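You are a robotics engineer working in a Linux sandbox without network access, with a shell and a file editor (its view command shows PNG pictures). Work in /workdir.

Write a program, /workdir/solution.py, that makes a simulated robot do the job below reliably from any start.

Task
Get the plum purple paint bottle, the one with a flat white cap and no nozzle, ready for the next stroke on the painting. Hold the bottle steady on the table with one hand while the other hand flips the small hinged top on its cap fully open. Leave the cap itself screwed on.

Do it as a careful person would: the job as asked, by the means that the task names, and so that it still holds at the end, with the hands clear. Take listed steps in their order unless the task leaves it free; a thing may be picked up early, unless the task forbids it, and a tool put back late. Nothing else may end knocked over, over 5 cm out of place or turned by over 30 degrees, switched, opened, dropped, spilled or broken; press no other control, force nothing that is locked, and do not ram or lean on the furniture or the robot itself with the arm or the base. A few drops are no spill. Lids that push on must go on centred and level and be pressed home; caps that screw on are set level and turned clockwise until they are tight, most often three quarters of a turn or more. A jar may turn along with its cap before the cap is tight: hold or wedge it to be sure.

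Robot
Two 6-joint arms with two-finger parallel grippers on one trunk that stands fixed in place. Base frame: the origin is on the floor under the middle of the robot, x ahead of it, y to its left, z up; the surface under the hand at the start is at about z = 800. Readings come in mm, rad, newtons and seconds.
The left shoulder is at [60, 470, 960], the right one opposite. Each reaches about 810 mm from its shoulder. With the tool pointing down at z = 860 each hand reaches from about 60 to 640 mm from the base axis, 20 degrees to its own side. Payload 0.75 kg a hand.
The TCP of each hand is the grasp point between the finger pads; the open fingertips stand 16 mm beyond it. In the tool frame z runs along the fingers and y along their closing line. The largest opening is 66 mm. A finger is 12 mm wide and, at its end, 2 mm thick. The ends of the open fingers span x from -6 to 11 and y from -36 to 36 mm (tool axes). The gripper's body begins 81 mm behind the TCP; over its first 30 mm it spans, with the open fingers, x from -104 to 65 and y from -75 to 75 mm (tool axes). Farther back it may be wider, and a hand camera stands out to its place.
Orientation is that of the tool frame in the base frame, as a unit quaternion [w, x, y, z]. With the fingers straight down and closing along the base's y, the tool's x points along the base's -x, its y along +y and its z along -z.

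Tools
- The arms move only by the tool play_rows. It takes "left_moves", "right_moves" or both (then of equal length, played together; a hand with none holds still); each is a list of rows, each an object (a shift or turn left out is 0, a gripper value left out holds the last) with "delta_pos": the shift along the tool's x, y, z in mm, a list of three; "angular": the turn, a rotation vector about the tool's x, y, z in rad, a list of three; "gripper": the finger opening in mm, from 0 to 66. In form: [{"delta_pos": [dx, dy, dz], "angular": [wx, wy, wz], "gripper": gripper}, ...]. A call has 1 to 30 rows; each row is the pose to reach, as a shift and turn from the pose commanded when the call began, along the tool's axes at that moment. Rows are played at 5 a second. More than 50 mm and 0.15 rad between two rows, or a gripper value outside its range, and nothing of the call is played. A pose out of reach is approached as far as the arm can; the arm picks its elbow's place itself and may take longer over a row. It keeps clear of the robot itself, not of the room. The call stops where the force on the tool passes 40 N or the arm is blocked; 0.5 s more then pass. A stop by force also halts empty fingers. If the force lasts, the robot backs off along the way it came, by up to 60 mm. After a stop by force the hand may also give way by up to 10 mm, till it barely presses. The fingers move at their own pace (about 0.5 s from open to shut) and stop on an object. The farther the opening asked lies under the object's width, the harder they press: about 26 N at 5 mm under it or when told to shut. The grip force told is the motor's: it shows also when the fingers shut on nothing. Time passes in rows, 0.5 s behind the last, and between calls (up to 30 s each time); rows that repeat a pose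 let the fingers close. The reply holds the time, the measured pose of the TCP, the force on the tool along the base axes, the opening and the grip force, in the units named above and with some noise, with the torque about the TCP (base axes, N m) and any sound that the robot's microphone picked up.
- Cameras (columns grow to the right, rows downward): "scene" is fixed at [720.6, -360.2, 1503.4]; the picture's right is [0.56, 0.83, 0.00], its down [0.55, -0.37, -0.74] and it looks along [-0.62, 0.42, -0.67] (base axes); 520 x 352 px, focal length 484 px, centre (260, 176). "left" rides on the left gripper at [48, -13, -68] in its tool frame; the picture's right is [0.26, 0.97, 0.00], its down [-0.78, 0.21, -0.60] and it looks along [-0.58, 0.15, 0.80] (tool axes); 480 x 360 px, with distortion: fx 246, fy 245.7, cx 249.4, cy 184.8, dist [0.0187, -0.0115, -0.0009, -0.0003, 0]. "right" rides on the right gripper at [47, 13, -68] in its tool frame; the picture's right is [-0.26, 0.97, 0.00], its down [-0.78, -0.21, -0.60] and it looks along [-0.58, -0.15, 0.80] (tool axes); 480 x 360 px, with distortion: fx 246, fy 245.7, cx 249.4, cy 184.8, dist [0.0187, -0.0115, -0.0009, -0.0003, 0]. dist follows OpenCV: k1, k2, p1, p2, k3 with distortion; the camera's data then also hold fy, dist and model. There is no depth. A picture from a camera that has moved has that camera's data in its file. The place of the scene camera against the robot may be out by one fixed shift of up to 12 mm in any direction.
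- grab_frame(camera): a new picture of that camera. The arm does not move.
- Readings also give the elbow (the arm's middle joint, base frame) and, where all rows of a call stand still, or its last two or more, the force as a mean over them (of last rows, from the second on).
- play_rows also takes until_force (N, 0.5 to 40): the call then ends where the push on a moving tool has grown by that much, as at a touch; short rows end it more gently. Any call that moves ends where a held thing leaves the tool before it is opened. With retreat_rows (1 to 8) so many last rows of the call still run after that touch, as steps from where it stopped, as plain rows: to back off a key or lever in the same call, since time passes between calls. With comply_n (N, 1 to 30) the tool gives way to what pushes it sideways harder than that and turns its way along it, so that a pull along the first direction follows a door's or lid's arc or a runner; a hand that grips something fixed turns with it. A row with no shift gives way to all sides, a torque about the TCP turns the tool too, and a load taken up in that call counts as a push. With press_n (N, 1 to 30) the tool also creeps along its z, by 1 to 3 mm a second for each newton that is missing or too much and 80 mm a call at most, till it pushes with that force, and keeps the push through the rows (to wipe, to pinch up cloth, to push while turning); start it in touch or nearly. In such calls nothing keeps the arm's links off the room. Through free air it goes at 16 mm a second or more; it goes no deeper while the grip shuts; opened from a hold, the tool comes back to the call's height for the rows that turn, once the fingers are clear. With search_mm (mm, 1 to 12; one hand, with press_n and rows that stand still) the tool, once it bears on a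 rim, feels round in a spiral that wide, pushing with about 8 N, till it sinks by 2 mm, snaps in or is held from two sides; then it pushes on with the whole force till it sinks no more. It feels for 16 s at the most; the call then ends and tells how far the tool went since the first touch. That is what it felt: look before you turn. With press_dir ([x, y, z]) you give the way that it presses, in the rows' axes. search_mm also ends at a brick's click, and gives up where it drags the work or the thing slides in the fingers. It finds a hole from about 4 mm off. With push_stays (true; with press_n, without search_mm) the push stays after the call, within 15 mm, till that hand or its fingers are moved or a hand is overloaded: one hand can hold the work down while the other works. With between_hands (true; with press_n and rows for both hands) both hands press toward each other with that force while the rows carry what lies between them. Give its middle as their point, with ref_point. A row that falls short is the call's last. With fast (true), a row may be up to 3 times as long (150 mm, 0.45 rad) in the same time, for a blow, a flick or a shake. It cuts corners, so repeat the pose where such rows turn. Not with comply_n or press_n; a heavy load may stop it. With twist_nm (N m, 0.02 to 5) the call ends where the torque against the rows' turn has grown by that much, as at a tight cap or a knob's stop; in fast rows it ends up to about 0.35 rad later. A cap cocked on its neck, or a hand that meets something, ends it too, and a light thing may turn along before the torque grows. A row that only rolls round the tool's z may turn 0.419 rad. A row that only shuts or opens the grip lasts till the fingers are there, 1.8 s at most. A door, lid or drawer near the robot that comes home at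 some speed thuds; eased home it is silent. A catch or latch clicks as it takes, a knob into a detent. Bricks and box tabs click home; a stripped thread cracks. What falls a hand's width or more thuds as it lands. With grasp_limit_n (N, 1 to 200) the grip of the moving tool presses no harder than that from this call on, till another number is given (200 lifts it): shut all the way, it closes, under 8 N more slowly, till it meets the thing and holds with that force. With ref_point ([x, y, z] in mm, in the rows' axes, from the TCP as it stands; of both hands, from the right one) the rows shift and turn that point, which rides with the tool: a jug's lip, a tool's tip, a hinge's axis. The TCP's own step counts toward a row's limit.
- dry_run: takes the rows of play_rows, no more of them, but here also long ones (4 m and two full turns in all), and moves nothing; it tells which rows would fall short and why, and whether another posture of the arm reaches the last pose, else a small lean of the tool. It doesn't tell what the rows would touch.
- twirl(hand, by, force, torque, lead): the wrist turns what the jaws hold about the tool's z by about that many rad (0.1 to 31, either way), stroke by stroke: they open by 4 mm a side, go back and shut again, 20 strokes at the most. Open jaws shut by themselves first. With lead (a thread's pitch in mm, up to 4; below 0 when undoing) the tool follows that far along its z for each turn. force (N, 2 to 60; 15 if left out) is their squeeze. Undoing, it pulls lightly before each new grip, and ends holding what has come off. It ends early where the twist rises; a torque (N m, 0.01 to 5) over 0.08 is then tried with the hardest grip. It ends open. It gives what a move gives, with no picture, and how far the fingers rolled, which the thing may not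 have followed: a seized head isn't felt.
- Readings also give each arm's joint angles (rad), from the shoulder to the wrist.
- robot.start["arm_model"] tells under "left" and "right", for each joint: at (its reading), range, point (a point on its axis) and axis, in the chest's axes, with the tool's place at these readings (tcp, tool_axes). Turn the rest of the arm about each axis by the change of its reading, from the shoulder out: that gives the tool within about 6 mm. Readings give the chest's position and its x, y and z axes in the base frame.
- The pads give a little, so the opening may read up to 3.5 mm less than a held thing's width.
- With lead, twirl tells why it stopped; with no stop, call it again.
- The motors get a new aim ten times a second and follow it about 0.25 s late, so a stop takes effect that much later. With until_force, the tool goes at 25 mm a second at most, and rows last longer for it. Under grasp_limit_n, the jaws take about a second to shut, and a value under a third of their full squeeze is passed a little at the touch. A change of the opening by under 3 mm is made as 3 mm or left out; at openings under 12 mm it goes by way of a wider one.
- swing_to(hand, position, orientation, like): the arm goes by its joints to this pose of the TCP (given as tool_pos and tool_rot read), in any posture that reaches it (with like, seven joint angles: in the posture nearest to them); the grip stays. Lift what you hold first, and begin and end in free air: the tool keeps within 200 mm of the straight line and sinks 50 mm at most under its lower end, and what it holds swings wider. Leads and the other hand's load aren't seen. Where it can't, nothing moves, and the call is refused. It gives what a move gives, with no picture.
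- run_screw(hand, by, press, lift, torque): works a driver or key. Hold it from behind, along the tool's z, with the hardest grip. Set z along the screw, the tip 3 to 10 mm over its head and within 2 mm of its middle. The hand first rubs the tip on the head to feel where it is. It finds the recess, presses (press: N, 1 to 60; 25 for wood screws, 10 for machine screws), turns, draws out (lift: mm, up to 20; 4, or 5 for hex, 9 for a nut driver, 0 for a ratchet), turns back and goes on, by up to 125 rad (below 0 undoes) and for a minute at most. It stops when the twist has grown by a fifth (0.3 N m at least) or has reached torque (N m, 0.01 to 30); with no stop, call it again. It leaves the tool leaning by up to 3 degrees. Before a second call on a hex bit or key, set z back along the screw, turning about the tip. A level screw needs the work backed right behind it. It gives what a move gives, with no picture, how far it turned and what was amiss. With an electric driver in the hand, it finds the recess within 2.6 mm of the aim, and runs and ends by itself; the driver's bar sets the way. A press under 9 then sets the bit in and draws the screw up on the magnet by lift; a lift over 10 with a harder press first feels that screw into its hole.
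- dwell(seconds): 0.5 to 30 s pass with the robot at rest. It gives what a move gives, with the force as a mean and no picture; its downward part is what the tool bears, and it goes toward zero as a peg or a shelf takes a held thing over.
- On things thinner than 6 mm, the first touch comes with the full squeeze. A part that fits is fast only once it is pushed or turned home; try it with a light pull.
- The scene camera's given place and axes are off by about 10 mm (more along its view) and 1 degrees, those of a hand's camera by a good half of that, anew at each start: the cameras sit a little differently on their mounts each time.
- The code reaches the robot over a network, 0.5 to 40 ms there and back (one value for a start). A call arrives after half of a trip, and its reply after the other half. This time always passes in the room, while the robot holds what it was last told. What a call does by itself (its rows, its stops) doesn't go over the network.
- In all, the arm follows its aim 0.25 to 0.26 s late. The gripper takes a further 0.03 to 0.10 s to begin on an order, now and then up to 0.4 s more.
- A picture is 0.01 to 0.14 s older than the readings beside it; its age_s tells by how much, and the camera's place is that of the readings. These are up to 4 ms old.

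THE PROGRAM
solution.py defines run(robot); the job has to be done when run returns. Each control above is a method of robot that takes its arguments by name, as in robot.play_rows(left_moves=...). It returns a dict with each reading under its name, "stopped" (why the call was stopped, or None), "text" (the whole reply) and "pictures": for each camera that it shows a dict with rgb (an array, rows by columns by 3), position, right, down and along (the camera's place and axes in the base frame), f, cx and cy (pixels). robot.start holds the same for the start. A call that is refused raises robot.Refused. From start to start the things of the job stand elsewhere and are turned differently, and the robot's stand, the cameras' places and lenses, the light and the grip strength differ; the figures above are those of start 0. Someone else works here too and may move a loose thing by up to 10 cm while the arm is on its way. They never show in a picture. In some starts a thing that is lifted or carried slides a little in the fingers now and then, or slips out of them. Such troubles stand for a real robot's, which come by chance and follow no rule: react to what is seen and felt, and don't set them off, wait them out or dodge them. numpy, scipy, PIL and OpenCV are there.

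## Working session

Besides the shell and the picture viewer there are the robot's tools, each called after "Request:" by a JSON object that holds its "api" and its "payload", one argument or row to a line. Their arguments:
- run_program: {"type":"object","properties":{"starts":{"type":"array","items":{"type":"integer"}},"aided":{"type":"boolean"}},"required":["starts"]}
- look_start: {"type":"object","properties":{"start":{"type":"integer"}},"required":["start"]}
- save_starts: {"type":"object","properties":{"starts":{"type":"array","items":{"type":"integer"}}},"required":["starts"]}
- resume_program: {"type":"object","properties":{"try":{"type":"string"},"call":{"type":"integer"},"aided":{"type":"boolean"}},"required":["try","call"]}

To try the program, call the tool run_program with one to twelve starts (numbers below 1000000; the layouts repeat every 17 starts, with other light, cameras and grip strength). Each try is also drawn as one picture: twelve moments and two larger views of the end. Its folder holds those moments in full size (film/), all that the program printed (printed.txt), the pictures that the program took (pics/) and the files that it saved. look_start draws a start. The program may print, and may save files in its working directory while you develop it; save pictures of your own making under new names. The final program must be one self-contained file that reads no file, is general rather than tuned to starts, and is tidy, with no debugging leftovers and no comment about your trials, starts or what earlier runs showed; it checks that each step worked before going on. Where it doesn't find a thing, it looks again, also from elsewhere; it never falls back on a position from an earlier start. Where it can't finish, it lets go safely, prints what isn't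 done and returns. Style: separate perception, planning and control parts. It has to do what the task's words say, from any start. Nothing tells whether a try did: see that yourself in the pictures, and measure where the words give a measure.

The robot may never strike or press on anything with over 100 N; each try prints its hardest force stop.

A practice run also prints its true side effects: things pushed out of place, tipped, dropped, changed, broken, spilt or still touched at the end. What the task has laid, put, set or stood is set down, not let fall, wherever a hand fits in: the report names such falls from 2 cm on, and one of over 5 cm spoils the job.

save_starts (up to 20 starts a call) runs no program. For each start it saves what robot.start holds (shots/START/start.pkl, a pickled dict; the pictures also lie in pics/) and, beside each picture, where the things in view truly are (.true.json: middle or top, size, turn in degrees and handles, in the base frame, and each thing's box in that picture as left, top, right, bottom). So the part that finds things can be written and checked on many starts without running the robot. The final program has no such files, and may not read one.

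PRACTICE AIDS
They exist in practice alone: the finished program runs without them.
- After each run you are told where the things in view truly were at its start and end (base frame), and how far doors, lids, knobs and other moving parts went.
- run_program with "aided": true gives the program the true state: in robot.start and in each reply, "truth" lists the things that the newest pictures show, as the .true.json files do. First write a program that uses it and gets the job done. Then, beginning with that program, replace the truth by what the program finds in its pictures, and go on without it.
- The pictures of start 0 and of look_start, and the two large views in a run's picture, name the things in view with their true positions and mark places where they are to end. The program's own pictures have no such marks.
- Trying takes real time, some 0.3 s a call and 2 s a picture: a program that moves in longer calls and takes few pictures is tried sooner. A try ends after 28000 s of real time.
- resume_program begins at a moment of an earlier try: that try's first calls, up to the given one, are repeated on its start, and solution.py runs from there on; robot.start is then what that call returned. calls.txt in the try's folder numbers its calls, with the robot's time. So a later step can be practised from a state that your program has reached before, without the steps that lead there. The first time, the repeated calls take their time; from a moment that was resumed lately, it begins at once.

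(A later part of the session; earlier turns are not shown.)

```bash
cd /workdir && ls . src dev runs && wc -l src/*.py && cat dev/build.sh && cat src/p1_base.py
```

```text
.:
dev
pics
runs
shots
solution.py
src
src_v1
start0

dev:
all_left.png
all_right.png
all_scene.png
an2.py
an3.py
an4.py
an5.py
build.sh
cache.py
dbg.py
dbg2.py
e1.py
e2.py
e3.py
e4.py
e5.py
e6.py
e7.py
fing.py
fing2.py
fit1.py
lib0.py
lm.py
load.py
lp.py
m.png
map.py
mont.py
plan_t.py
prof.py
pry.py
reach.py
replay.py
st1.py
sum.py
truths.py
v1.py
v2.py
v3.py
v4.py
v5.py
views.pkl
z.png
zoom.py

runs:
002_start1
003_start0
004_start0
005_start0
005_start1
005_start10
005_start2
005_start5
005_start9
006_start0
007_start0
007_start1
008_start1
009_start10
009_start2
009_start3
009_start4
009_start5
009_start6
009_start7
009_start8
009_start9
010_start11
010_start12
010_start13
010_start14
010_start15
010_start16
010_start17
010_start18
010_start19
010_start20
011_start16
011_start18
011_start26
011_start5
012_start11
012_start12
012_start13
012_start16
012_start18
012_start26
012_start5
012_start7
013_start0
013_start1
013_start11
013_start13
013_start16
013_start18
013_start26
013_start5
014_start100
014_start101
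014_start102
014_start103
014_start104
014_start105
014_start106
014_start107
014_start108
014_start109
014_start110
014_start111

src:
p1_base.py
p2_see.py
p3_plan.py
p4_control.py
p5_job.py
  146 src/p1_base.py
  511 src/p2_see.py
  171 src/p3_plan.py
  297 src/p4_control.py
  163 src/p5_job.py
 1288 total
cd /workdir; cat src/p1_base.py src/p2_see.py src/p3_plan.py src/p4_control.py src/p5_job.py $1 > solution.py; python -c "import solution"; rm -rf __pycache__
"""Hold the plum paint bottle with one hand and flip its hinged top open with the other.

Units are mm, N and rad, except headings, pitches, rolls and lid angles, which are in degrees.
"""
from collections import namedtuple
from contextlib import suppress
from itertools import product

import cv2
import numpy as np
from scipy.ndimage import gaussian_filter, map_coordinates
from scipy.optimize import least_squares
from scipy.spatial.transform import Rotation

HANDS = ("left", "right")
UP = np.array([0.0, 0.0, 1.0])
TABLE_Z = 800.0
WORK_MIDDLE = np.array([450.0, 0.0, TABLE_Z])
OPEN_GAP = 66.0
ATTEMPTS = 4


class Setback(Exception):
    """A step has not worked out."""


class Refusal(Setback):
    """The robot would not begin a move."""


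# ======================================================================================
# Geometry
# ======================================================================================

def unit(v):
    v = np.asarray(v, float)
    return v / np.linalg.norm(v, axis=-1, keepdims=True)


def wrap(degrees):
    return (degrees + 180.0) % 360.0 - 180.0


def level_dir(heading):
    a = np.radians(heading)
    return np.stack([np.cos(a), np.sin(a), np.zeros_like(a)], axis=-1)


def heading_of(v):
    return float(np.degrees(np.arctan2(v[1], v[0])))


def turn(rotvec):
    return cv2.Rodrigues(np.asarray(rotvec, float))[0]


def rotvec_of(matrix):
    return Rotation.from_matrix(matrix).as_rotvec()


def matrix_of(quaternion):
    return Rotation.from_quat(np.roll(quaternion, -1)).as_matrix()


def quaternion_of(matrix):
    return np.roll(Rotation.from_matrix(matrix).as_quat(), 1).tolist()


def tool_axes(heading, pitch, roll):
    """Fingers along heading, pitch below level; at roll 0 the hand's camera is underneath."""
    ahead, p = level_dir(heading), np.radians(pitch)
    z = ahead * np.cos(p) - UP * np.sin(p)
    x = -ahead * np.sin(p) - UP * np.cos(p)
    return np.column_stack([x, np.cross(z, x), z]) @ turn([0.0, 0.0, np.radians(roll)])


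class Kinematics:
    """One arm: waist, shoulder, (unused), elbow and a spherical wrist."""

    def __init__(self, model, chest_position, chest_axes):
        chest = np.array(chest_axes, float)
        self.limits = np.array(model["range"], float)
        self.points = chest_position + np.array(model["point"]) @ chest
        self.axes = np.array(model["axis"]) @ chest
        self.axes /= np.maximum(np.linalg.norm(self.axes, axis=1, keepdims=True), 1e-9)
        self.tcp = chest_position + np.array(model["tcp"]) @ chest
        self.tool = Rotation.from_matrix((np.array(model["tool_axes"]) @ chest).T).as_matrix()
        self.tcp, self.tool, self.points, self.axes = self.chain(-np.array(model["at"]))
        self.shoulder = self.points[1]

    def chain(self, q):
        """TCP, tool axes, joint points and joint axes at the joint angles q."""
        rot, shift, points, axes = np.eye(3), np.zeros(3), [], []
        for point, axis, angle in zip(self.points, self.axes, q):
            points.append(rot @ point + shift)
            axes.append(rot @ axis)
            rot = rot @ turn(axis * angle)
            shift = points[-1] - rot @ point
        return rot @ self.tcp + shift, rot @ self.tool, np.array(points), np.array(axes)

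    def forward(self, q):
        return self.chain(q)[:2]

    def jacobian(self, q):
        """Shift of the TCP (mm) per radian of each joint, 3 x 7."""
        tcp, _, points, axes = self.chain(q)
        return np.cross(axes, tcp - points).T

    def solutions(self, position, axes, margin=0.0):
        """Joint angles for a pose that keep the margin (rad) from every joint's end."""
        upper, fore = self.points[3] - self.shoulder, self.points[5] - self.points[3]
        wrist = position + axes @ self.tool.T @ (self.points[5] - self.tcp) - self.shoulder
        a, b, d = np.linalg.norm(upper), np.linalg.norm(fore), np.linalg.norm(wrist)
        if d >= a + b:
            return []
        slope = np.arctan2(np.hypot(wrist[0], wrist[1]), wrist[2])
        waist = np.arctan2(wrist[1], wrist[0]) * self.axes[0, 2]
        shoulder = slope - np.arccos((a * a + d * d - b * b) / (2 * a * d)) - np.arctan2(upper[0], upper[2])
        elbow = (slope + np.arccos((b * b + d * d - a * a) / (2 * b * d))
                 - np.arctan2(fore[0], fore[2]) - shoulder)
        arm = turn(self.axes[0] * waist) @ turn(self.axes[1] * (shoulder + elbow))
        basis = np.column_stack([np.cross(self.axes[5], self.axes[4]), self.axes[5], self.axes[4]])
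        m = basis.T @ arm.T @ axes @ self.tool.T @ basis
        found = []
        for s in (1.0, -1.0):
            q = np.array([waist, shoulder, 0.0, elbow, np.arctan2(s * m[1, 2], s * m[0, 2]),
                          s * np.arctan2(np.hypot(m[0, 2], m[1, 2]), m[2, 2]),
                          np.arctan2(s * m[2, 1], -s * m[2, 0])])
            room = np.minimum(q - self.limits[:, 0], self.limits[:, 1] - q)
            if np.delete(room, 2).min() >= margin:
                found.append(q)
        return found

    def inverse(self, position, axes, near):
        """The joint angles for a pose that lie next to `near`, or the nearest reachable ones."""
        q = np.array(near, float)
        for _ in range(60):
            tcp, tool, points, joint_axes = self.chain(q)
            error = np.r_[position - tcp, 200.0 * rotvec_of(axes @ tool.T)]
            if np.linalg.norm(error) < 0.02:
                break
            jac = np.vstack([np.cross(joint_axes, tcp - points).T, 200.0 * joint_axes.T])
            step = jac.T @ np.linalg.solve(jac @ jac.T + 100.0 * np.eye(6), error)
            q = np.clip(q + step * min(1.0, 0.3 / np.abs(step).max()), *self.limits.T)
        return q
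```

```bash
cd /workdir && cat src/p2_see.py
```

```text
# ======================================================================================
# Perception
# ======================================================================================

# The bottle's parts as (radius, height), with the height counted from the top of the shut lid.
BOTTLE_HEIGHT = 170.0
BODY = np.array([(25.5, -170.0), (27.3, -168.8), (28.0, -166.5), (28.0, -43.0), (27.6, -38.4), (26.5, -34.4),
                 (24.8, -30.9), (22.6, -27.8), (20.0, -25.3), (17.3, -23.5), (14.8, -22.4)])
CAP = np.array([(15.15, -21.0), (15.55, -20.6), (15.55, -7.3), (15.15, -6.9)])
LID = np.array([(15.55, -6.0), (15.55, -2.2), (14.9, -0.67), (13.35, 0.0)])
# The thumb tab as a box (middle, half sizes) and the hinge, with x pointing out along the tab.
TAB = np.array([(16.5, 0.0, -1.6), (1.8, 6.05, 0.75)])
HINGE = np.array([-15.3, 0.0, -6.0])
BODY_PART, CAP_PART, LID_PART, TAB_PART = range(4)
# Lid angles: below the first it counts as shut, from the second on a finger fits under it, the third is its stop.
LID_SHUT, LID_AJAR, LID_OPEN = 15.0, 32.0, 130.0

# Where each hand's camera nominally sits in its tool frame: place, then rows right, down, along.
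MOUNTS = {"left": (np.array([47.5, -12.65, -68.0]),
                   np.array([[0.256, 0.967, 0.0], [-0.776, 0.2055, -0.597], [-0.577, 0.153, 0.8025]])),
          "right": (np.array([47.5, 12.65, -68.0]),
                    np.array([[-0.256, 0.967, 0.0], [-0.776, -0.2055, -0.597], [-0.577, -0.153, 0.8025]]))}


class Camera:
    """A lens at a place; the rows of `axes` are the picture's right, down and viewing direction."""

    def __init__(self, picture, position, axes):
        self.picture, self.position, self.axes = picture, position, axes
        self.focal = np.array([picture["f"], picture.get("fy", picture["f"])])
        self.centre = np.array([picture["cx"], picture["cy"]])
        self.size = np.array(picture["rgb"].shape[1::-1])
        self.dist = picture.get("dist", np.zeros(5))

    def project(self, points):
        local = (points - self.position) @ self.axes.T
        depth = np.maximum(local[..., 2], 5.0)
        x, y = np.clip(local[..., 0] / depth, -1.8, 1.8), np.clip(local[..., 1] / depth, -1.8, 1.8)
        k1, k2, p1, p2, k3 = self.dist
        r2 = x * x + y * y
        gain = 1 + r2 * (k1 + r2 * (k2 + r2 * k3))
        return np.stack([x * gain + 2 * p1 * x * y + p2 * (r2 + 2 * x * x),
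                         y * gain + p1 * (r2 + 2 * y * y) + 2 * p2 * x * y], axis=-1) * self.focal + self.centre

    def ray(self, pixel):
        return unit(np.r_[(np.asarray(pixel) - self.centre) / self.focal, 1.0] @ self.axes)

    def shows(self, pixels, border=3):
        return np.all((pixels > border) & (pixels < self.size - 1 - border), axis=-1)


def given_camera(picture):
    axes = np.array([picture["right"], picture["down"], picture["along"]])
    return Camera(picture, np.array(picture["position"], float), Rotation.from_matrix(axes).as_matrix())


def sample(image, pixels):
    return map_coordinates(image, [pixels[..., 1], pixels[..., 0]], order=1, mode="nearest")


def outward_normals(camera, points, outward):
    """Pixels of outline points, and the outline's normals in the picture."""
    pixels = camera.project(points)
    along = camera.project(points + 0.2 * np.cross(outward, unit(points - camera.position))) - pixels
    normals = np.c_[along[:, 1], -along[:, 0]] / np.maximum(np.linalg.norm(along, axis=1), 1e-9)[:, None]
    flip = np.sum((camera.project(points + 0.2 * outward) - pixels) * normals, axis=1) < 0
    return pixels, np.where(flip[:, None], -normals, normals)


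def strongest_edges(strength, pixels, normals, reach):
    """Along each normal, the pixel where strength(inner, outer) peaks, and that peak."""
    offsets = np.arange(-reach - 0.5, reach + 0.75, 0.5)
    line = pixels[:, None] + normals[:, None] * offsets[None, :, None]
    values = strength(line - 1.25 * normals[:, None], line + 1.25 * normals[:, None])
    k = (values * (1 - 0.4 * (offsets / reach) ** 2))[:, 1:-1].argmax(axis=1) + 1
    rows = np.arange(len(pixels))
    a, b, c = values[rows, k - 1], values[rows, k], values[rows, k + 1]
    fraction = np.clip(0.5 * (a - c) / np.minimum(a - 2 * b + c, -1e-6), -1, 1)
    return pixels + normals * (offsets[k] + 0.5 * fraction)[:, None], b


# ---- the hand's camera, measured against the fingers ---------------------------------

def finger_outline(gap):
    """Points on the fingers' edges that a hand's camera sees against the room, with their outward ways."""
    points, outward = [], []
    for side in (-1.0, 1.0):
        near, far = np.array([6.5, side * gap / 2, 16.0]), np.array([-3.1, side * gap / 2, 16.0])
        inner, outer = np.array([-0.352, side * 0.094, -1.0]), np.array([0.206, side * 0.421, -1.0])
        edges = [(near + 0.2 * (far - near), near + 0.8 * (far - near), 10, (0.0, -side, 1.0)),
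                 (far + 2 * inner, far + 45 * inner, 20, (-1.0, -side, 0.0)),
                 (near + [0, side * 2.35, 0] + 2 * outer, near + [0, side * 2.35, 0] + 30 * outer, 20, (1.0, side, 1.0))]
        for first, last, count, way in edges:
            points += list(np.linspace(first, last, count))
            across = np.cross(np.cross(last - first, way), last - first)
            outward += [(unit(last - first), unit(across))] * count
    return np.array(points), np.array(outward)


class HandEye:
    """The true place of a hand's camera on its gripper."""

    SPREAD = np.array([5.0, 5.0, 5.0, 0.006, 0.006, 0.006])

    def __init__(self, hand):
        self.place, axes = MOUNTS[hand]
        self.axes = Rotation.from_matrix(axes).as_matrix()
        self.error = np.zeros(6)
        self.matches = []

    def on_tool(self, picture, error=None):
        error = self.error if error is None else error
        return Camera(picture, self.place + error[:3], self.axes @ turn(error[3:]).T)

    def tool_pose(self, picture):
        given = given_camera(picture)
        axes = given.axes.T @ self.axes
        return given.position - axes @ self.place, axes

    def in_base(self, picture):
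        position, axes = self.tool_pose(picture)
        camera = self.on_tool(picture)
        return Camera(picture, position + axes @ camera.position, camera.axes @ axes.T)

    def outline(self, picture, gap, error=None):
        camera = self.on_tool(picture, error)
        points, ways = finger_outline(gap)
        pixels = camera.project(points)
        along = unit(camera.project(points + 0.2 * ways[:, 0]) - pixels)
        normals = np.c_[along[:, 1], -along[:, 0]]
        middles = camera.project(np.c_[np.full(len(points), 2.0), np.sign(points[:, 1]) * gap / 2, np.zeros(len(points))])
        return points, pixels, normals * np.sign(np.sum((pixels - middles) * normals, axis=1))[:, None]

    def calibrate(self, picture, gap):
        """Fit the camera's place to the fingers' outline; tells which share of the outline agrees."""
        light = gaussian_filter(np.sqrt(picture["rgb"].mean(axis=2) + 4.0), 0.8)

        def rise(inner, outer):
            return sample(light, outer) - sample(light, inner)

        def merit(error):
            _, pixels, normals = self.outline(picture, gap, error)
            return np.clip(rise(pixels - 4 * normals, pixels + 4 * normals), -2.0, 2.5).mean()

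        error = self.error
        if not self.matches:
            steps = np.arange(-16.0, 16.1, 2.0)
            grid = [np.r_[np.array([a, b, c]) @ self.axes, 0, 0, 0] for a in steps for b in steps for c in steps[::2]]
            error = max(grid, key=merit)
        for reach in (8, 4, 2) if not self.matches else (3, 2):
            points, pixels, normals = self.outline(picture, gap, error)
            targets, peaks = strongest_edges(rise, pixels, normals, reach)
            good = (peaks > 0.8) & self.on_tool(picture).shows(pixels)
            match = points[good], targets[good], normals[good]
            known = [np.vstack(parts) for parts in zip(match, *self.matches)]

            def misfit(e):
                off = np.sum((self.on_tool(picture, e).project(known[0]) - known[1]) * known[2], axis=1)
                return np.r_[off / (0.2 * reach), e / self.SPREAD]

            error = least_squares(misfit, error, loss="cauchy", x_scale=self.SPREAD).x
        share = np.sum(np.abs(misfit(error)[:good.sum()]) < 2.0) / len(good)
        if share > 0.4:
            self.error = error
            self.matches.append(match)
        return share

    def finger_mask(self, picture, gap):
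        """The pixels that the hand's own fingers cover."""
        camera, mask = self.on_tool(picture), np.zeros(picture["rgb"].shape[:2], np.uint8)
        for side in (-1.0, 1.0):
            corners = [(x + slope * back, side * (gap / 2 + y + flare * back), 16.0 - back) for back in (0, 20, 40, 52)
                       for x, slope, y, flare in ((6.5, 0.33, 0, 0.094), (-3.1, -0.352, 0, 0.094), (6.5, 0.206, 2.35, 0.421))]
            cv2.fillConvexPoly(mask, cv2.convexHull(camera.project(np.array(corners)).round().astype(np.int32)), 1)
        return cv2.dilate(mask, np.ones((7, 7), np.uint8))


# ---- the bottle ----------------------------------------------------------------------

class View:
    """A picture made ready for finding the bottle in it."""

    def __init__(self, camera, hidden=None):
        self.camera = camera
        rgb = camera.picture["rgb"].astype(np.float32)
        self.hidden = np.zeros(rgb.shape[:2], np.uint8) if hidden is None else hidden
        red, green, blue = self.colour = np.sqrt(gaussian_filter(rgb, (0.7, 0.7, 0)) + 6.0).transpose(2, 0, 1)
        logs = 2 * np.log(self.colour)
        self.tint = gaussian_filter(0.5 * (logs[0] + logs[2]) - logs[1], 0.6)
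        self.light = (red + green + blue) / 3
        self.white = 1.6 * self.colour.min(axis=0) - 0.6 * self.colour.max(axis=0)

    def shows(self, pixels):
        index = np.clip(pixels.round().astype(int), 0, self.camera.size - 1)
        return self.camera.shows(pixels) & (self.hidden[index[..., 1], index[..., 0]] == 0)

    def body_edge(self, inner, outer):
        """How much a step looks like the rim of the plum-tinted body."""
        tint = sample(self.tint, inner) - sample(self.tint, outer)
        light = sample(self.light, outer) - sample(self.light, inner)
        return 6.0 * tint + 0.5 * np.maximum(light, 0.0)

    def cap_edge(self, inner, outer, shaded=0.3):
        """How much a step looks like the rim of a white part, which may lie in the shade."""
        white = sample(self.white, inner) - sample(self.white, outer)
        return 0.6 * np.maximum(white, -shaded * white)

    def edge_rating(self, parts, lid_raised):
        """A function that rates steps (inner, outer) across the outline points of these parts."""
        def strength(inner, outer):
            values = np.empty(inner.shape[:-1])
            body, lid = parts == BODY_PART, parts >= LID_PART
            values[body] = self.body_edge(inner[body], outer[body])
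            values[~body] = self.cap_edge(inner[~body], outer[~body])
            if lid_raised:
                values[lid] = self.cap_edge(inner[lid], outer[lid], 1.0)
            return values
        return strength


def lathe_outline(profile, eye, around, along):
    """Outline of a convex solid of revolution about z as seen from `eye`: points and outward ways."""
    distance, facing = np.hypot(eye[0], eye[1]), np.arctan2(eye[1], eye[0])
    closed = np.vstack([[0.0, profile[0, 1]], profile, [0.0, profile[-1, 1]]])
    steps = np.diff(closed, axis=0)
    ways = unit(np.c_[steps[:, 1], -steps[:, 0]])
    angles = np.arange(around) * 2 * np.pi / around
    flat_eye = np.c_[distance * np.cos(angles), np.full(around, eye[2])]
    seen = np.einsum("apk,pk->ap", flat_eye[:, None] - closed[None, :-1], ways) > 0
    a, p = np.nonzero(seen[:, 1:] != seen[:, :-1])
    sight = unit(flat_eye[a] - profile[p])
    normal = np.c_[sight[:, 1], -sight[:, 0]]
    normal *= np.sign(np.sum(normal * (ways[p] + ways[p + 1]), axis=1))[:, None]
    rows = [np.c_[angles[a], profile[p], normal]]
    for start, step, way in zip(profile[:-1], steps[1:-1], ways[1:-1]):
        count = int(round(np.linalg.norm(step) / along))
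        for r, z in start + step * ((np.arange(count) + 0.5) / max(count, 1))[:, None]:
            cosine = (r - way[1] * (eye[2] - z) / way[0]) / max(distance, 1e-6)
            if abs(cosine) < 1:
                rows.append([[s * np.arccos(cosine), r, z, *way] for s in (-1, 1)])
    angle, r, z, nr, nz = np.vstack(rows).T
    c, s = np.cos(angle + facing), np.sin(angle + facing)
    return np.c_[r * c, r * s, z], np.c_[nr * c, nr * s, nz]


def box_outline(box, eye):
    """Outline of a box (middle, half sizes) as seen from `eye`: points and outward ways."""
    (middle, half), points, ways = box, [], []
    for run, a, b in product(range(3), (-1, 1), (-1, 1)):
        edge, first, second = np.roll(np.eye(3), -run, axis=0) * [[1], [a], [b]]
        corner = middle + (first + second) * half
        if ((eye - corner) @ first) * ((eye - corner) @ second) < 0:
            way = unit(np.cross(edge, eye - corner))
            offsets = np.arange(0.7 - half[run], half[run] - 0.5, 1.2)
            points += [corner + edge * offset for offset in offsets]
            ways += [way * np.sign(way @ (first + second))] * len(offsets)
    return np.reshape(points, (-1, 3)), np.reshape(ways, (-1, 3))


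def inside_part(part, points, grow):
    if part == TAB_PART:
        return np.all(np.abs(points - TAB[0]) < TAB[1] + max(grow, 0.0), axis=-1)
    profile = (BODY, CAP, LID)[part]
    radius = np.interp(points[..., 2], profile[:, 1], profile[:, 0], left=-9.0, right=-9.0)
    return np.hypot(points[..., 0], points[..., 1]) < radius + grow


class Bottle:
    """The middle of the shut lid's top, the bottle's axis, the tab's heading (if known) and the lid's angle."""

    def __init__(self, top, axis=UP, tab=None, lid=0.0):
        self.top, self.axis, self.tab, self.lid = np.array(top, float), unit(axis), tab, lid
        across = unit(np.cross(self.axis, level_dir(tab or 0.0)))
        self.frame = np.array([np.cross(across, self.axis), across, self.axis])
        self.lid_frame = turn([0.0, np.radians(lid), 0.0]) @ self.frame
        self.lid_origin = self.top + HINGE @ (self.frame - self.lid_frame)
        self.body_share = self.cap_share = self.lid_share = self.merit = 0.0

    def at(self, height):
        """The point of the axis at a height over the bottle's foot."""
        return self.top + self.axis * (height - BOTTLE_HEIGHT)

    def but(self, **changes):
        return Bottle(**{"top": self.top, "axis": self.axis, "tab": self.tab, "lid": self.lid, **changes})

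    def moved(self, change):
        """Shifted, leaned (rad) and, as far as `change` goes on, turned and opened (degrees)."""
        turned, opened = np.r_[change[5:], 0.0, 0.0][:2]
        return Bottle(self.top + change[:3], turn([change[3], change[4], 0.0]) @ self.axis,
                      None if self.tab is None else self.tab + turned, self.lid + opened)

    def directions(self, vectors, parts):
        return np.where((parts >= LID_PART)[:, None], vectors @ self.lid_frame, vectors @ self.frame)

    def place(self, points, parts):
        """Points of these parts in the base frame."""
        return self.directions(points, parts) + np.where((parts >= LID_PART)[:, None], self.lid_origin, self.top)

    def local(self, points, part):
        if part >= LID_PART:
            return (points - self.lid_origin) @ self.lid_frame.T
        return (points - self.top) @ self.frame.T

    def outline(self, camera):
        """Points that stand out against their background, their outward ways, and the part of each."""
        eye, lid_eye = self.local(camera.position, CAP_PART), self.local(camera.position, LID_PART)
        pieces = [lathe_outline(BODY, eye, 48, 3.5), lathe_outline(CAP, eye, 56, 1.7), lathe_outline(LID, lid_eye, 56, 1.7)]
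        if self.tab is not None:
            pieces.append(box_outline(TAB, lid_eye))
        points, ways = (np.vstack(column) for column in zip(*pieces))
        parts = np.concatenate([np.full(len(piece[0]), part) for part, piece in enumerate(pieces)])
        spots, steps = self.place(points, parts), np.arange(-60.0, 120.0, 1.5)
        sights = spots[:, None] + unit(camera.position - spots)[:, None] * steps[:, None]
        clear = (parts != BODY_PART) | (np.hypot(points[:, 0], points[:, 1]) > CAP[:, 0].max())
        for part in range(len(pieces)):
            grow = np.where(parts == BODY_PART, 0.5, -0.25)[:, None] if part in (CAP_PART, LID_PART) else 0.5
            crossed = inside_part(part, self.local(sights, part), grow)
            clear &= (parts == part) | ~crossed[:, steps > 0 if part == BODY_PART else slice(None)].any(axis=1)
        return points[clear], ways[clear], parts[clear]

    def outline_in(self, camera, outline):
        """Pixels and normals of an outline."""
        points, ways, parts = outline
        return outward_normals(camera, self.place(points, parts), self.directions(ways, parts))


def bottle_guesses(view, guess, spread, count=4):
    """Slide the expected outline over the picture at several distances; the best few poses."""
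    camera, found = view.camera, []
    anchor = guess.at(BOTTLE_HEIGHT - 20.0)
    distance = np.linalg.norm(anchor - camera.position)
    reach = int(min(90.0, spread * camera.focal[0] / distance))
    steps = np.arange(-reach, reach + 1, 2.5)
    shifts = np.stack(np.meshgrid(steps, steps), axis=-1).reshape(-1, 2)
    for depth in np.linspace(-1.0, 1.0, 5) * min(0.125, spread / distance):
        bottle = guess.but(top=guess.top + (anchor - camera.position) * depth)
        points, _, parts = outline = [column[::2] for column in bottle.outline(camera)]
        pixels, normals = bottle.outline_in(camera, outline)
        spots = pixels[:, None] + shifts[None]
        values = view.edge_rating(parts, guess.lid > 20.0)(spots - 2.5 * normals[:, None], spots + 2.5 * normals[:, None])
        values = np.where(view.shows(spots), np.clip(values, -0.3, 1.2), 0.25)
        weights = np.where(points[:, 2] > -70.0, 1.0, 0.4)
        merits = weights @ values / weights.sum()
        for _ in range(2):
            k = merits.argmax()
            centre = bottle.at(BOTTLE_HEIGHT - 20.0)
            pixel = camera.project(centre)
            shift = (camera.ray(pixel + shifts[k]) - camera.ray(pixel)) * np.linalg.norm(centre - camera.position)
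            found.append((merits[k], bottle.but(top=bottle.top + shift)))
            merits = np.where(np.linalg.norm(shifts - shifts[k], axis=1) < 9, -9.0, merits)
    return [bottle for _, bottle in sorted(found, key=lambda pair: -pair[0])[:count]]


def refine_bottle(view, bottle, slack=15.0, with_lid=False, reaches=(9, 6, 4, 2.5, 1.5)):
    """Pull the outline onto the picture's edges and rate how well it lies on them."""
    camera, first = view.camera, bottle
    scale = np.array([1.0, 1.0, 1.0, 0.01, 0.01, 2.0, 2.0])[:7 if with_lid else 5]
    for reach in reaches:
        points, _, parts = outline = bottle.outline(camera)
        pixels, normals = bottle.outline_in(camera, outline)
        targets, peaks = strongest_edges(view.edge_rating(parts, bottle.lid > 20.0), pixels, normals, reach)
        shown = view.shows(pixels)
        weights = np.clip(peaks - 0.15, 0.0, 0.7) / 0.7 * shown
        start = bottle

        def offsets(trial):
            return np.sum((camera.project(trial.place(points, parts)) - targets) * normals, axis=1)

        def misfit(change):
            trial = start.moved(change)
            off = offsets(trial) / (0.25 * reach)
            angles = [(trial.tab - first.tab) / 5.0, (trial.lid - first.lid) / 10.0] if with_lid else []
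            return np.r_[np.sign(off) * np.sqrt(weights * np.log1p(off * off)), (trial.top - first.top) / slack,
                         trial.axis[:2] / 0.06, angles]

        bottle = start.moved(least_squares(misfit, np.zeros(len(scale)), x_scale=scale, max_nfev=12).x)
    agrees = weights * (np.abs(offsets(bottle)) < 1.0)
    bottle.body_share, bottle.cap_share, bottle.lid_share = (
        agrees[chosen].sum() / max((shown & chosen).sum(), 25)
        for chosen in (parts == BODY_PART, parts != BODY_PART, parts >= LID_PART))
    bottle.merit = 0.5 * (bottle.cap_share + bottle.body_share)
    return bottle


def fit_bottle(view, guess, spread):
    """The bottle's pose in a view, looked for within `spread` of a guess."""
    starts = [guess] + bottle_guesses(view, guess, spread)
    return max((refine_bottle(view, start, spread) for start in starts), key=lambda bottle: bottle.merit)


def likely_spots(view, count=3):
    """Places within both arms' reach where something plum with a white top seems to stand."""
    x, y = np.meshgrid(np.arange(180.0, 700.0, 5.0), np.arange(-300.0, 301.0, 5.0), indexing="ij")
    feet = np.stack([x, y, np.full_like(x, TABLE_Z)], axis=-1)
    sideways = unit(np.cross(UP, view.camera.position - feet) + 1e-6)

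    def mean(image, offsets, heights):
        pixels = view.camera.project(np.array([feet + sideways * s + UP * h for s in offsets for h in heights]))
        shown = view.shows(pixels)
        return (sample(image, pixels) * shown).sum(axis=0) / np.maximum(shown.sum(axis=0), 1), shown.mean(axis=0)

    tint, heights = np.clip(view.tint, 0.0, 0.6), (50.0, 70.0, 90.0, 110.0, 125.0)
    body, body_shown = mean(tint, (-22.0, -12.0, 12.0, 22.0), heights)
    beside = np.maximum(mean(tint, (-37.0,), heights)[0], mean(tint, (37.0,), heights)[0])
    cap, cap_shown = mean(view.white, (-9.0, 0.0, 9.0), (160.0, 166.0))
    cap_tint = mean(tint, (-9.0, 0.0, 9.0), (160.0, 166.0))[0]
    rating = (np.minimum(body - beside, body - cap_tint) * np.clip((cap - mean(view.white, (-20.0, 20.0), heights)[0]) / 3.0, 0, 1)
              * np.minimum(1.0, 3.0 * body_shown) * (cap_shown > 0.3))
    spots = []
    while len(spots) < count and rating.max() > 0.02:
        spots.append(feet.reshape(-1, 3)[rating.argmax()] + UP * BOTTLE_HEIGHT)
        rating[np.linalg.norm(feet[..., :2] - spots[-1][:2], axis=-1) < 45.0] = 0.0
    return spots


def find_bottle(view):
    """The best fitting bottle anywhere in a view, or None."""
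    fits = [fit_bottle(view, Bottle(spot), 15.0) for spot in likely_spots(view)]
    return max(fits, key=lambda bottle: bottle.merit, default=None)


def find_tab(view, bottle):
    """From above: the heading at which a white tab juts over the plum shoulder, and how clearly it does."""
    headings = np.arange(0.0, 360.0, 2.0)
    frames = np.array([bottle.but(tab=heading).frame for heading in headings])

    def patch(radii, angles):
        points = np.array([r * level_dir(float(a)) + UP * TAB[0, 2] for r in radii for a in angles])
        spots = bottle.top + points @ frames
        behind = spots + 18.0 * unit(spots - view.camera.position)
        pixels = view.camera.project(spots)
        usable = view.shows(pixels).all(axis=1) & (inside_part(CAP_PART, bottle.local(behind, CAP_PART), 0.0).mean(axis=1) < 0.6)
        return np.where(usable, sample(view.white, pixels).mean(axis=1), np.nan)

    halves = [patch((16.8, 17.6), side * np.array([7, 11, 15])) for side in (-1, 1)]
    around = [patch((17.2, 18.2), side * np.array([27, 32])) for side in (-1, 1)] + [patch((20.3, 21.0), (-12, 0, 12))]
    contrast = np.nan_to_num(np.min(halves, axis=0) - np.max(around, axis=0))
    lid_white = max(sample(view.white, view.camera.project(bottle.top[None]))[0], 1.0)
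    rating = gaussian_filter(contrast, 1.0, mode="wrap") / lid_white
    best = headings[rating.argmax()]
    return wrap(best), rating.max() - max(rating[np.abs(wrap(headings - best)) > 30.0].max(), 0.0)


def fit_lid(view, bottle, slack):
    """From the side: the bottle with its lid at the angle that fits best, which is hardly less than it was."""
    ranked, lowest = [], max(0.0, bottle.lid - 20.0)
    for angle in np.arange(lowest, 141.0, 5.0):
        trial = bottle.but(lid=angle)
        _, _, parts = outline = trial.outline(view.camera)
        pixels, normals = trial.outline_in(view.camera, outline)
        peaks = strongest_edges(view.edge_rating(parts, angle > 20.0), pixels, normals, 4.0)[1]
        lid = (parts >= LID_PART) & view.shows(pixels)
        ranked.append((np.clip(peaks[lid], 0.0, 2.0).sum() / (lid.sum() + 10.0), angle))
    starts = []
    for _, angle in sorted(ranked, reverse=True):
        if len(starts) < 4 and all(abs(angle - start) > 12.0 for start in starts):
            starts.append(angle)
    fits = [refine_bottle(view, bottle.but(lid=angle), slack, True) for angle in starts]
    return max(fits, key=lambda fit: (fit.lid > lowest - 8.0, fit.merit + fit.lid_share))


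class Sight:
    """Takes pictures and tells what they show of the bottle; each answer is None where they don't."""

    def __init__(self, link):
        self.link, self.eyes = link, {hand: HandEye(hand) for hand in HANDS}
        for hand, eye in self.eyes.items():
            eye.calibrate(link.state["pictures"][hand], link.state[f"{hand}_finger_gap"])

    def view(self, camera):
        picture = self.link.picture(camera)
        if camera not in self.eyes:
            return View(given_camera(picture))
        eye, gap = self.eyes[camera], self.link.state[f"{camera}_finger_gap"]
        if not eye.matches:
            eye.calibrate(picture, gap)
        return View(eye.in_base(picture), eye.finger_mask(picture, gap))

    def search(self):
        """The top of the bottle, where most cameras agree on it."""
        fits = [find_bottle(self.view(camera)) for camera in ("scene",) + HANDS]
        fits = [fit for fit in fits if fit and fit.merit > 0.45]
        groups = [[fit for fit in fits if np.linalg.norm(fit.top - seed.top) < 80.0] for seed in fits]
        if not groups:
            return None
        best = max(groups, key=lambda group: sum(fit.merit ** 2 for fit in group))
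        return np.r_[np.median([fit.top[:2] for fit in best], axis=0), TABLE_Z + BOTTLE_HEIGHT]

    def track(self, hand, guess, spread):
        """The bottle near a guess, as a hand's camera sees it; close up, the body alone will do."""
        bottle = fit_bottle(self.view(hand), guess, spread)
        seen = bottle.merit > 0.42 or bottle.body_share > 0.55
        return bottle if seen and np.linalg.norm(bottle.top - guess.top) < 1.5 * spread + 5.0 else None

    def from_above(self, hand, guess, spread):
        """The bottle, with the tab's heading only if that is plain to see, and the way onto its axis."""
        view = self.view(hand)
        bottle = fit_bottle(view, guess.but(tab=guess.tab if guess.lid > LID_SHUT else None), spread)
        if bottle.merit < 0.5:
            return None, None
        eye = bottle.local(view.camera.position, CAP_PART)
        if bottle.tab is None and np.hypot(eye[0], eye[1]) < 0.15 * eye[2]:
            heading, clearness = find_tab(view, bottle)
            bottle = bottle.but(tab=heading if clearness > 0.15 else None)
        return bottle, bottle.top + bottle.axis * eye[2] - view.camera.position

    def lid(self, hand, guess, slack=4.0):
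        """The bottle with its lid's angle, as a hand's camera sees it from the side."""
        bottle = fit_lid(self.view(hand), guess, slack)
        return bottle if bottle.lid_share > 0.42 else None
```

```bash
cd /workdir && cat src/p3_plan.py
```

```text
# ======================================================================================
# Planning
# ======================================================================================

# Balls (x, y, z, radius) that cover the open gripper, in the tool frame.
HAND_BALLS = np.array([
    [2, -35, 8, 8], [2, 35, 8, 8], [0, -41, -12, 13], [0, 41, -12, 13], [0, -47, -38, 21], [0, 47, -38, 21],
    [0, -48, -68, 26], [0, 48, -68, 26], [0, -48, -105, 38], [0, 48, -105, 38], [0, 0, -110, 40],
    [-74, 0, -100, 38], [42, 0, -90, 28], [0, 0, -155, 45], [0, 0, -200, 45]], float)
SIDE = {"left": 1.0, "right": -1.0}
HOLD_HEIGHT = 95.0
HOLD_PITCH = 15.0
FLIP_PITCH = 14.0

# The way of the holding hand, as (height over the table, distance back from the bottle's axis).
HOLD_READY = (220.0, 170.0)
HOLD_FAR = (HOLD_HEIGHT, 130.0)
HOLD_ON = (HOLD_HEIGHT, 0.0)

# The way of the flipping finger, as (distance from the bottle's axis towards the tab, height over the shut
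# lid, distance back along the fingers).
FLIP_READY = (23.0, 45.0, 50.0)
FLIP_FAR = (23.0, 0.0, 50.0)
FLIP_NEAR = (23.0, -12.0, 14.0)
BELOW_TAB = (23.0, -12.0, 0.0)
AGAINST_CAP = (14.0, -11.0, 0.0)
PRY = [(14.0, 1.0, 0.0), (11.5, 6.0, 0.0), (9.5, 11.0, 0.0), (7.5, 17.0, 0.0), (6.0, 24.0, 0.0), (4.0, 32.0, 0.0)]
RAISE = [(3.0, 16.0, 0.0), (0.0, 20.0, 0.0)]
OFF_TAB = [(17.0, 17.0, 0.0), (19.0, 9.0, 0.0)]
SWEEP = [(-17.0, 12.0, 0.0), (-24.0, 12.0, 0.0)]
TO_STOP = [(out, 12.0, 0.0) for out in np.arange(-27.0, -43.0, -3.0)]
BACK_OFF = [(-5.0, 18.0, 0.0), (10.0, 20.0, 25.0)]
FLIP_AWAY = (23.0, 10.0, 45.0)

Plan = namedtuple("Plan", "flipper flip_heading hold_heading")


def other(hand):
    return HANDS[1 - HANDS.index(hand)]


def arm_balls(kin, q):
    """Balls that cover the hand and the forearm, in the base frame."""
    tcp, axes, points, _ = kin.chain(q)
    hand = np.c_[tcp + HAND_BALLS[:, :3] @ axes.T, HAND_BALLS[:, 3]]
    return np.vstack([hand, np.c_[np.linspace(points[5], points[3], 7)[1:], np.full(6, 38.0)]])


def bottle_balls(spot, held):
    """Balls that cover the bottle with its lid and, while it is loose, the places round it."""
    balls = [[spot[0], spot[1], TABLE_Z + height, 35.0] for height in np.linspace(20.0, 165.0, 6)]
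    if not held:
        ring = spot[:2] + 75.0 * level_dir(np.arange(0.0, 360.0, 45.0))[:, :2]
        balls += [[x, y, TABLE_Z + 125.0, 45.0] for x, y in ring]
    return np.array(balls)


def gap_between(a, b):
    return float((np.linalg.norm(a[:, None, :3] - b[None, :, :3], axis=2) - a[:, None, 3] - b[None, :, 3]).min())


def posture(kin, position, axes):
    """The most relaxed joint angles for a pose and how awkward they are; None if out of reach."""
    best = None
    for q in kin.solutions(position, axes, margin=0.1):
        strain = (8.0 * max(0.0, 0.9 - q[3]) ** 2 + 12.0 * max(0.0, 0.45 - abs(q[5])) ** 2
                  + 0.5 * max(0.0, abs(q[4]) - 2.2) + 0.5 * max(0.0, abs(q[6]) - 2.6) + 0.02 * abs(q[4]))
        if q[3] > 0.4 and (best is None or strain < best[1]):
            best = q, strain
    return best


def plan_swings(kin, start, goal, obstacles):
    """Routes of postures, the best first: straight by the joints if that is clear, else over the top."""
    def raised(q, lift):
        return np.clip(q - lift * np.eye(7)[1], *kin.limits.T)

    def room(route):
        stops = np.vstack([np.linspace(a, b, 16)[1:] for a, b in zip([start] + route, route)])
        return min(gap_between(arm_balls(kin, q), obstacles) for q in stops)

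    enough = min([45.0] + [gap_between(arm_balls(kin, q), obstacles) for q in (start, goal)]) - 3.0
    routes = [[goal]] + [[raised(start, lift), raised(goal, lift), goal] for lift in (0.15, 0.3, 0.45)]
    rated = sorted(((min(room(route), enough), route) for route in routes), key=lambda pair: -pair[0])
    return [route for rating, route in rated if rating >= min(rated[0][0], 15.0)]


def lookout(kin, spot, reach=300.0):
    """A posture drawn back towards the shoulder, with the hand's camera facing a spot."""
    heading = heading_of(spot - kin.shoulder)
    position = np.r_[kin.shoulder[:2], TABLE_Z + 320.0] + reach * level_dir(heading)
    return posture(kin, position, tool_axes(heading, 75.0, 0.0))[0]


def top_view_posture(kin, position, axes, obstacles):
    """Like `posture`, but only with the arm well bent and clear of the obstacles."""
    found = posture(kin, position, axes)
    return found if found and found[0][3] > 0.75 and gap_between(arm_balls(kin, found[0]), obstacles) > 28.0 else None


def plan_top_view(hand, kin, spot, obstacles):
    """Joint angles that put the hand's camera straight over the cap, as nearly as the arm can, or None."""
    radial, options = heading_of(spot - kin.shoulder), []
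    for pitch, short, height in product((55, 47, 40, 33, 26, 20), (0, 15, 30, 50, 80, 120), (150, 175, 200)):
        axes = tool_axes(radial, pitch, -165.0 * SIDE[hand])
        eye = np.r_[spot[:2], TABLE_Z + BOTTLE_HEIGHT + height] - level_dir(radial) * short
        found = top_view_posture(kin, eye - axes @ MOUNTS[hand][0], axes, obstacles)
        if found:
            cost = found[1] + (short / 15.0) ** 2 + ((pitch - 50.0) / 20.0) ** 2 + (height - 150.0) / 30.0
            options.append((cost, found[0]))
    return min(options, key=lambda option: option[0])[1] if options else None


def hold_pose(heading, bottle, spot):
    """Fingers on either side of the bottle, square to its axis as it is seen, with the camera underneath."""
    along = tool_axes(heading, HOLD_PITCH, 0.0)[:, 2]
    across = unit(np.cross(bottle.axis, along))
    return bottle.at(spot[0]) - level_dir(heading) * spot[1], np.column_stack([np.cross(across, along), across, along])


def nail_point(hand, heading, tab):
    """The spot on the rim of the lower finger's face that leads towards the cap (tool frame)."""
    towards = tool_axes(heading, FLIP_PITCH, -90.0 * SIDE[hand]).T @ -level_dir(tab)
    skew = np.degrees(np.arctan2(towards[0], towards[2]))
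    x = np.interp(skew, [-85, -65, -25, 0, 25, 65, 85], [-5.2, -3.4, -3.1, 1.7, 6.5, 6.8, 8.2])
    z = np.interp(abs(skew), [55, 65, 85], [16.0, 15.0, 10.0])
    return np.array([x, SIDE[hand] * OPEN_GAP / 2, z])


def flip_pose(hand, heading, bottle, spot):
    """Fingers one above the other, with the lower one's leading spot at a spot of its way."""
    axes = tool_axes(heading, FLIP_PITCH, -90.0 * SIDE[hand])
    nail = bottle.top + np.array([spot[0], 0.0, spot[1]]) @ bottle.frame - level_dir(heading) * spot[2]
    return nail - axes @ nail_point(hand, heading, bottle.tab), axes


def way_under_lid(angle):
    """Into the gap between the cap and the raised lid, at half its height."""
    rim = HINGE[2] + (LID[0, 0] - HINGE[0]) * np.sin(np.radians(min(angle, 90.0)))
    height = float(np.clip(0.5 * rim + 1.5, 5.0, 12.0))
    return [(OFF_TAB[-1][0], height, 0.0), (-3.0, height, 0.0)]


def plan_job(kins, bottle, settled=None):
    """Choose who flips and the headings from which the hands come; a `settled` plan keeps its hold."""
    bottle, options = Bottle(np.r_[bottle.top[:2], TABLE_Z + BOTTLE_HEIGHT], tab=bottle.tab), []
    for hand in [settled.flipper] if settled else HANDS:
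        kin, mate = kins[hand], kins[other(hand)]
        holds, radial = [], heading_of(bottle.top - mate.shoulder)
        for heading in [settled.hold_heading] if settled else radial + np.arange(-50, 51, 10.0):
            way = [HOLD_ON] + ([] if settled else [HOLD_FAR, HOLD_READY])
            found = [posture(mate, *hold_pose(heading, bottle, spot)) for spot in way]
            if all(found):
                cost = 0.5 * found[0][1] + (wrap(heading - radial) / 60.0) ** 2
                holds.append((heading, arm_balls(mate, found[0][0]), cost))
        for swerve in np.arange(-70, 71, 5.0):
            heading = heading_of(bottle.top - kin.shoulder) + swerve
            skew = abs(wrap(bottle.tab + 180.0 - heading))
            way = ((35.0, -12.0, 0.0), AGAINST_CAP, RAISE[0], TO_STOP[-2], FLIP_READY)
            found = [posture(kin, *flip_pose(hand, heading, bottle, spot)) for spot in way]
            if skew > 110.0 or not all(found):
                continue
            cost = (skew / 65.0) ** 4 + (skew / 90.0) ** 2 + (swerve / 60.0) ** 2 + max(f[1] for f in found[:-1])
            balls = np.vstack([arm_balls(kin, f[0]) for f in found])
            for held, held_balls, held_cost in holds:
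                room = gap_between(balls, held_balls)
                if room > 8.0:
                    options.append((cost + held_cost + (max(0.0, 35.0 - room) / 20.0) ** 2, Plan(hand, heading, held)))
    return min(options)[1] if options else None
```

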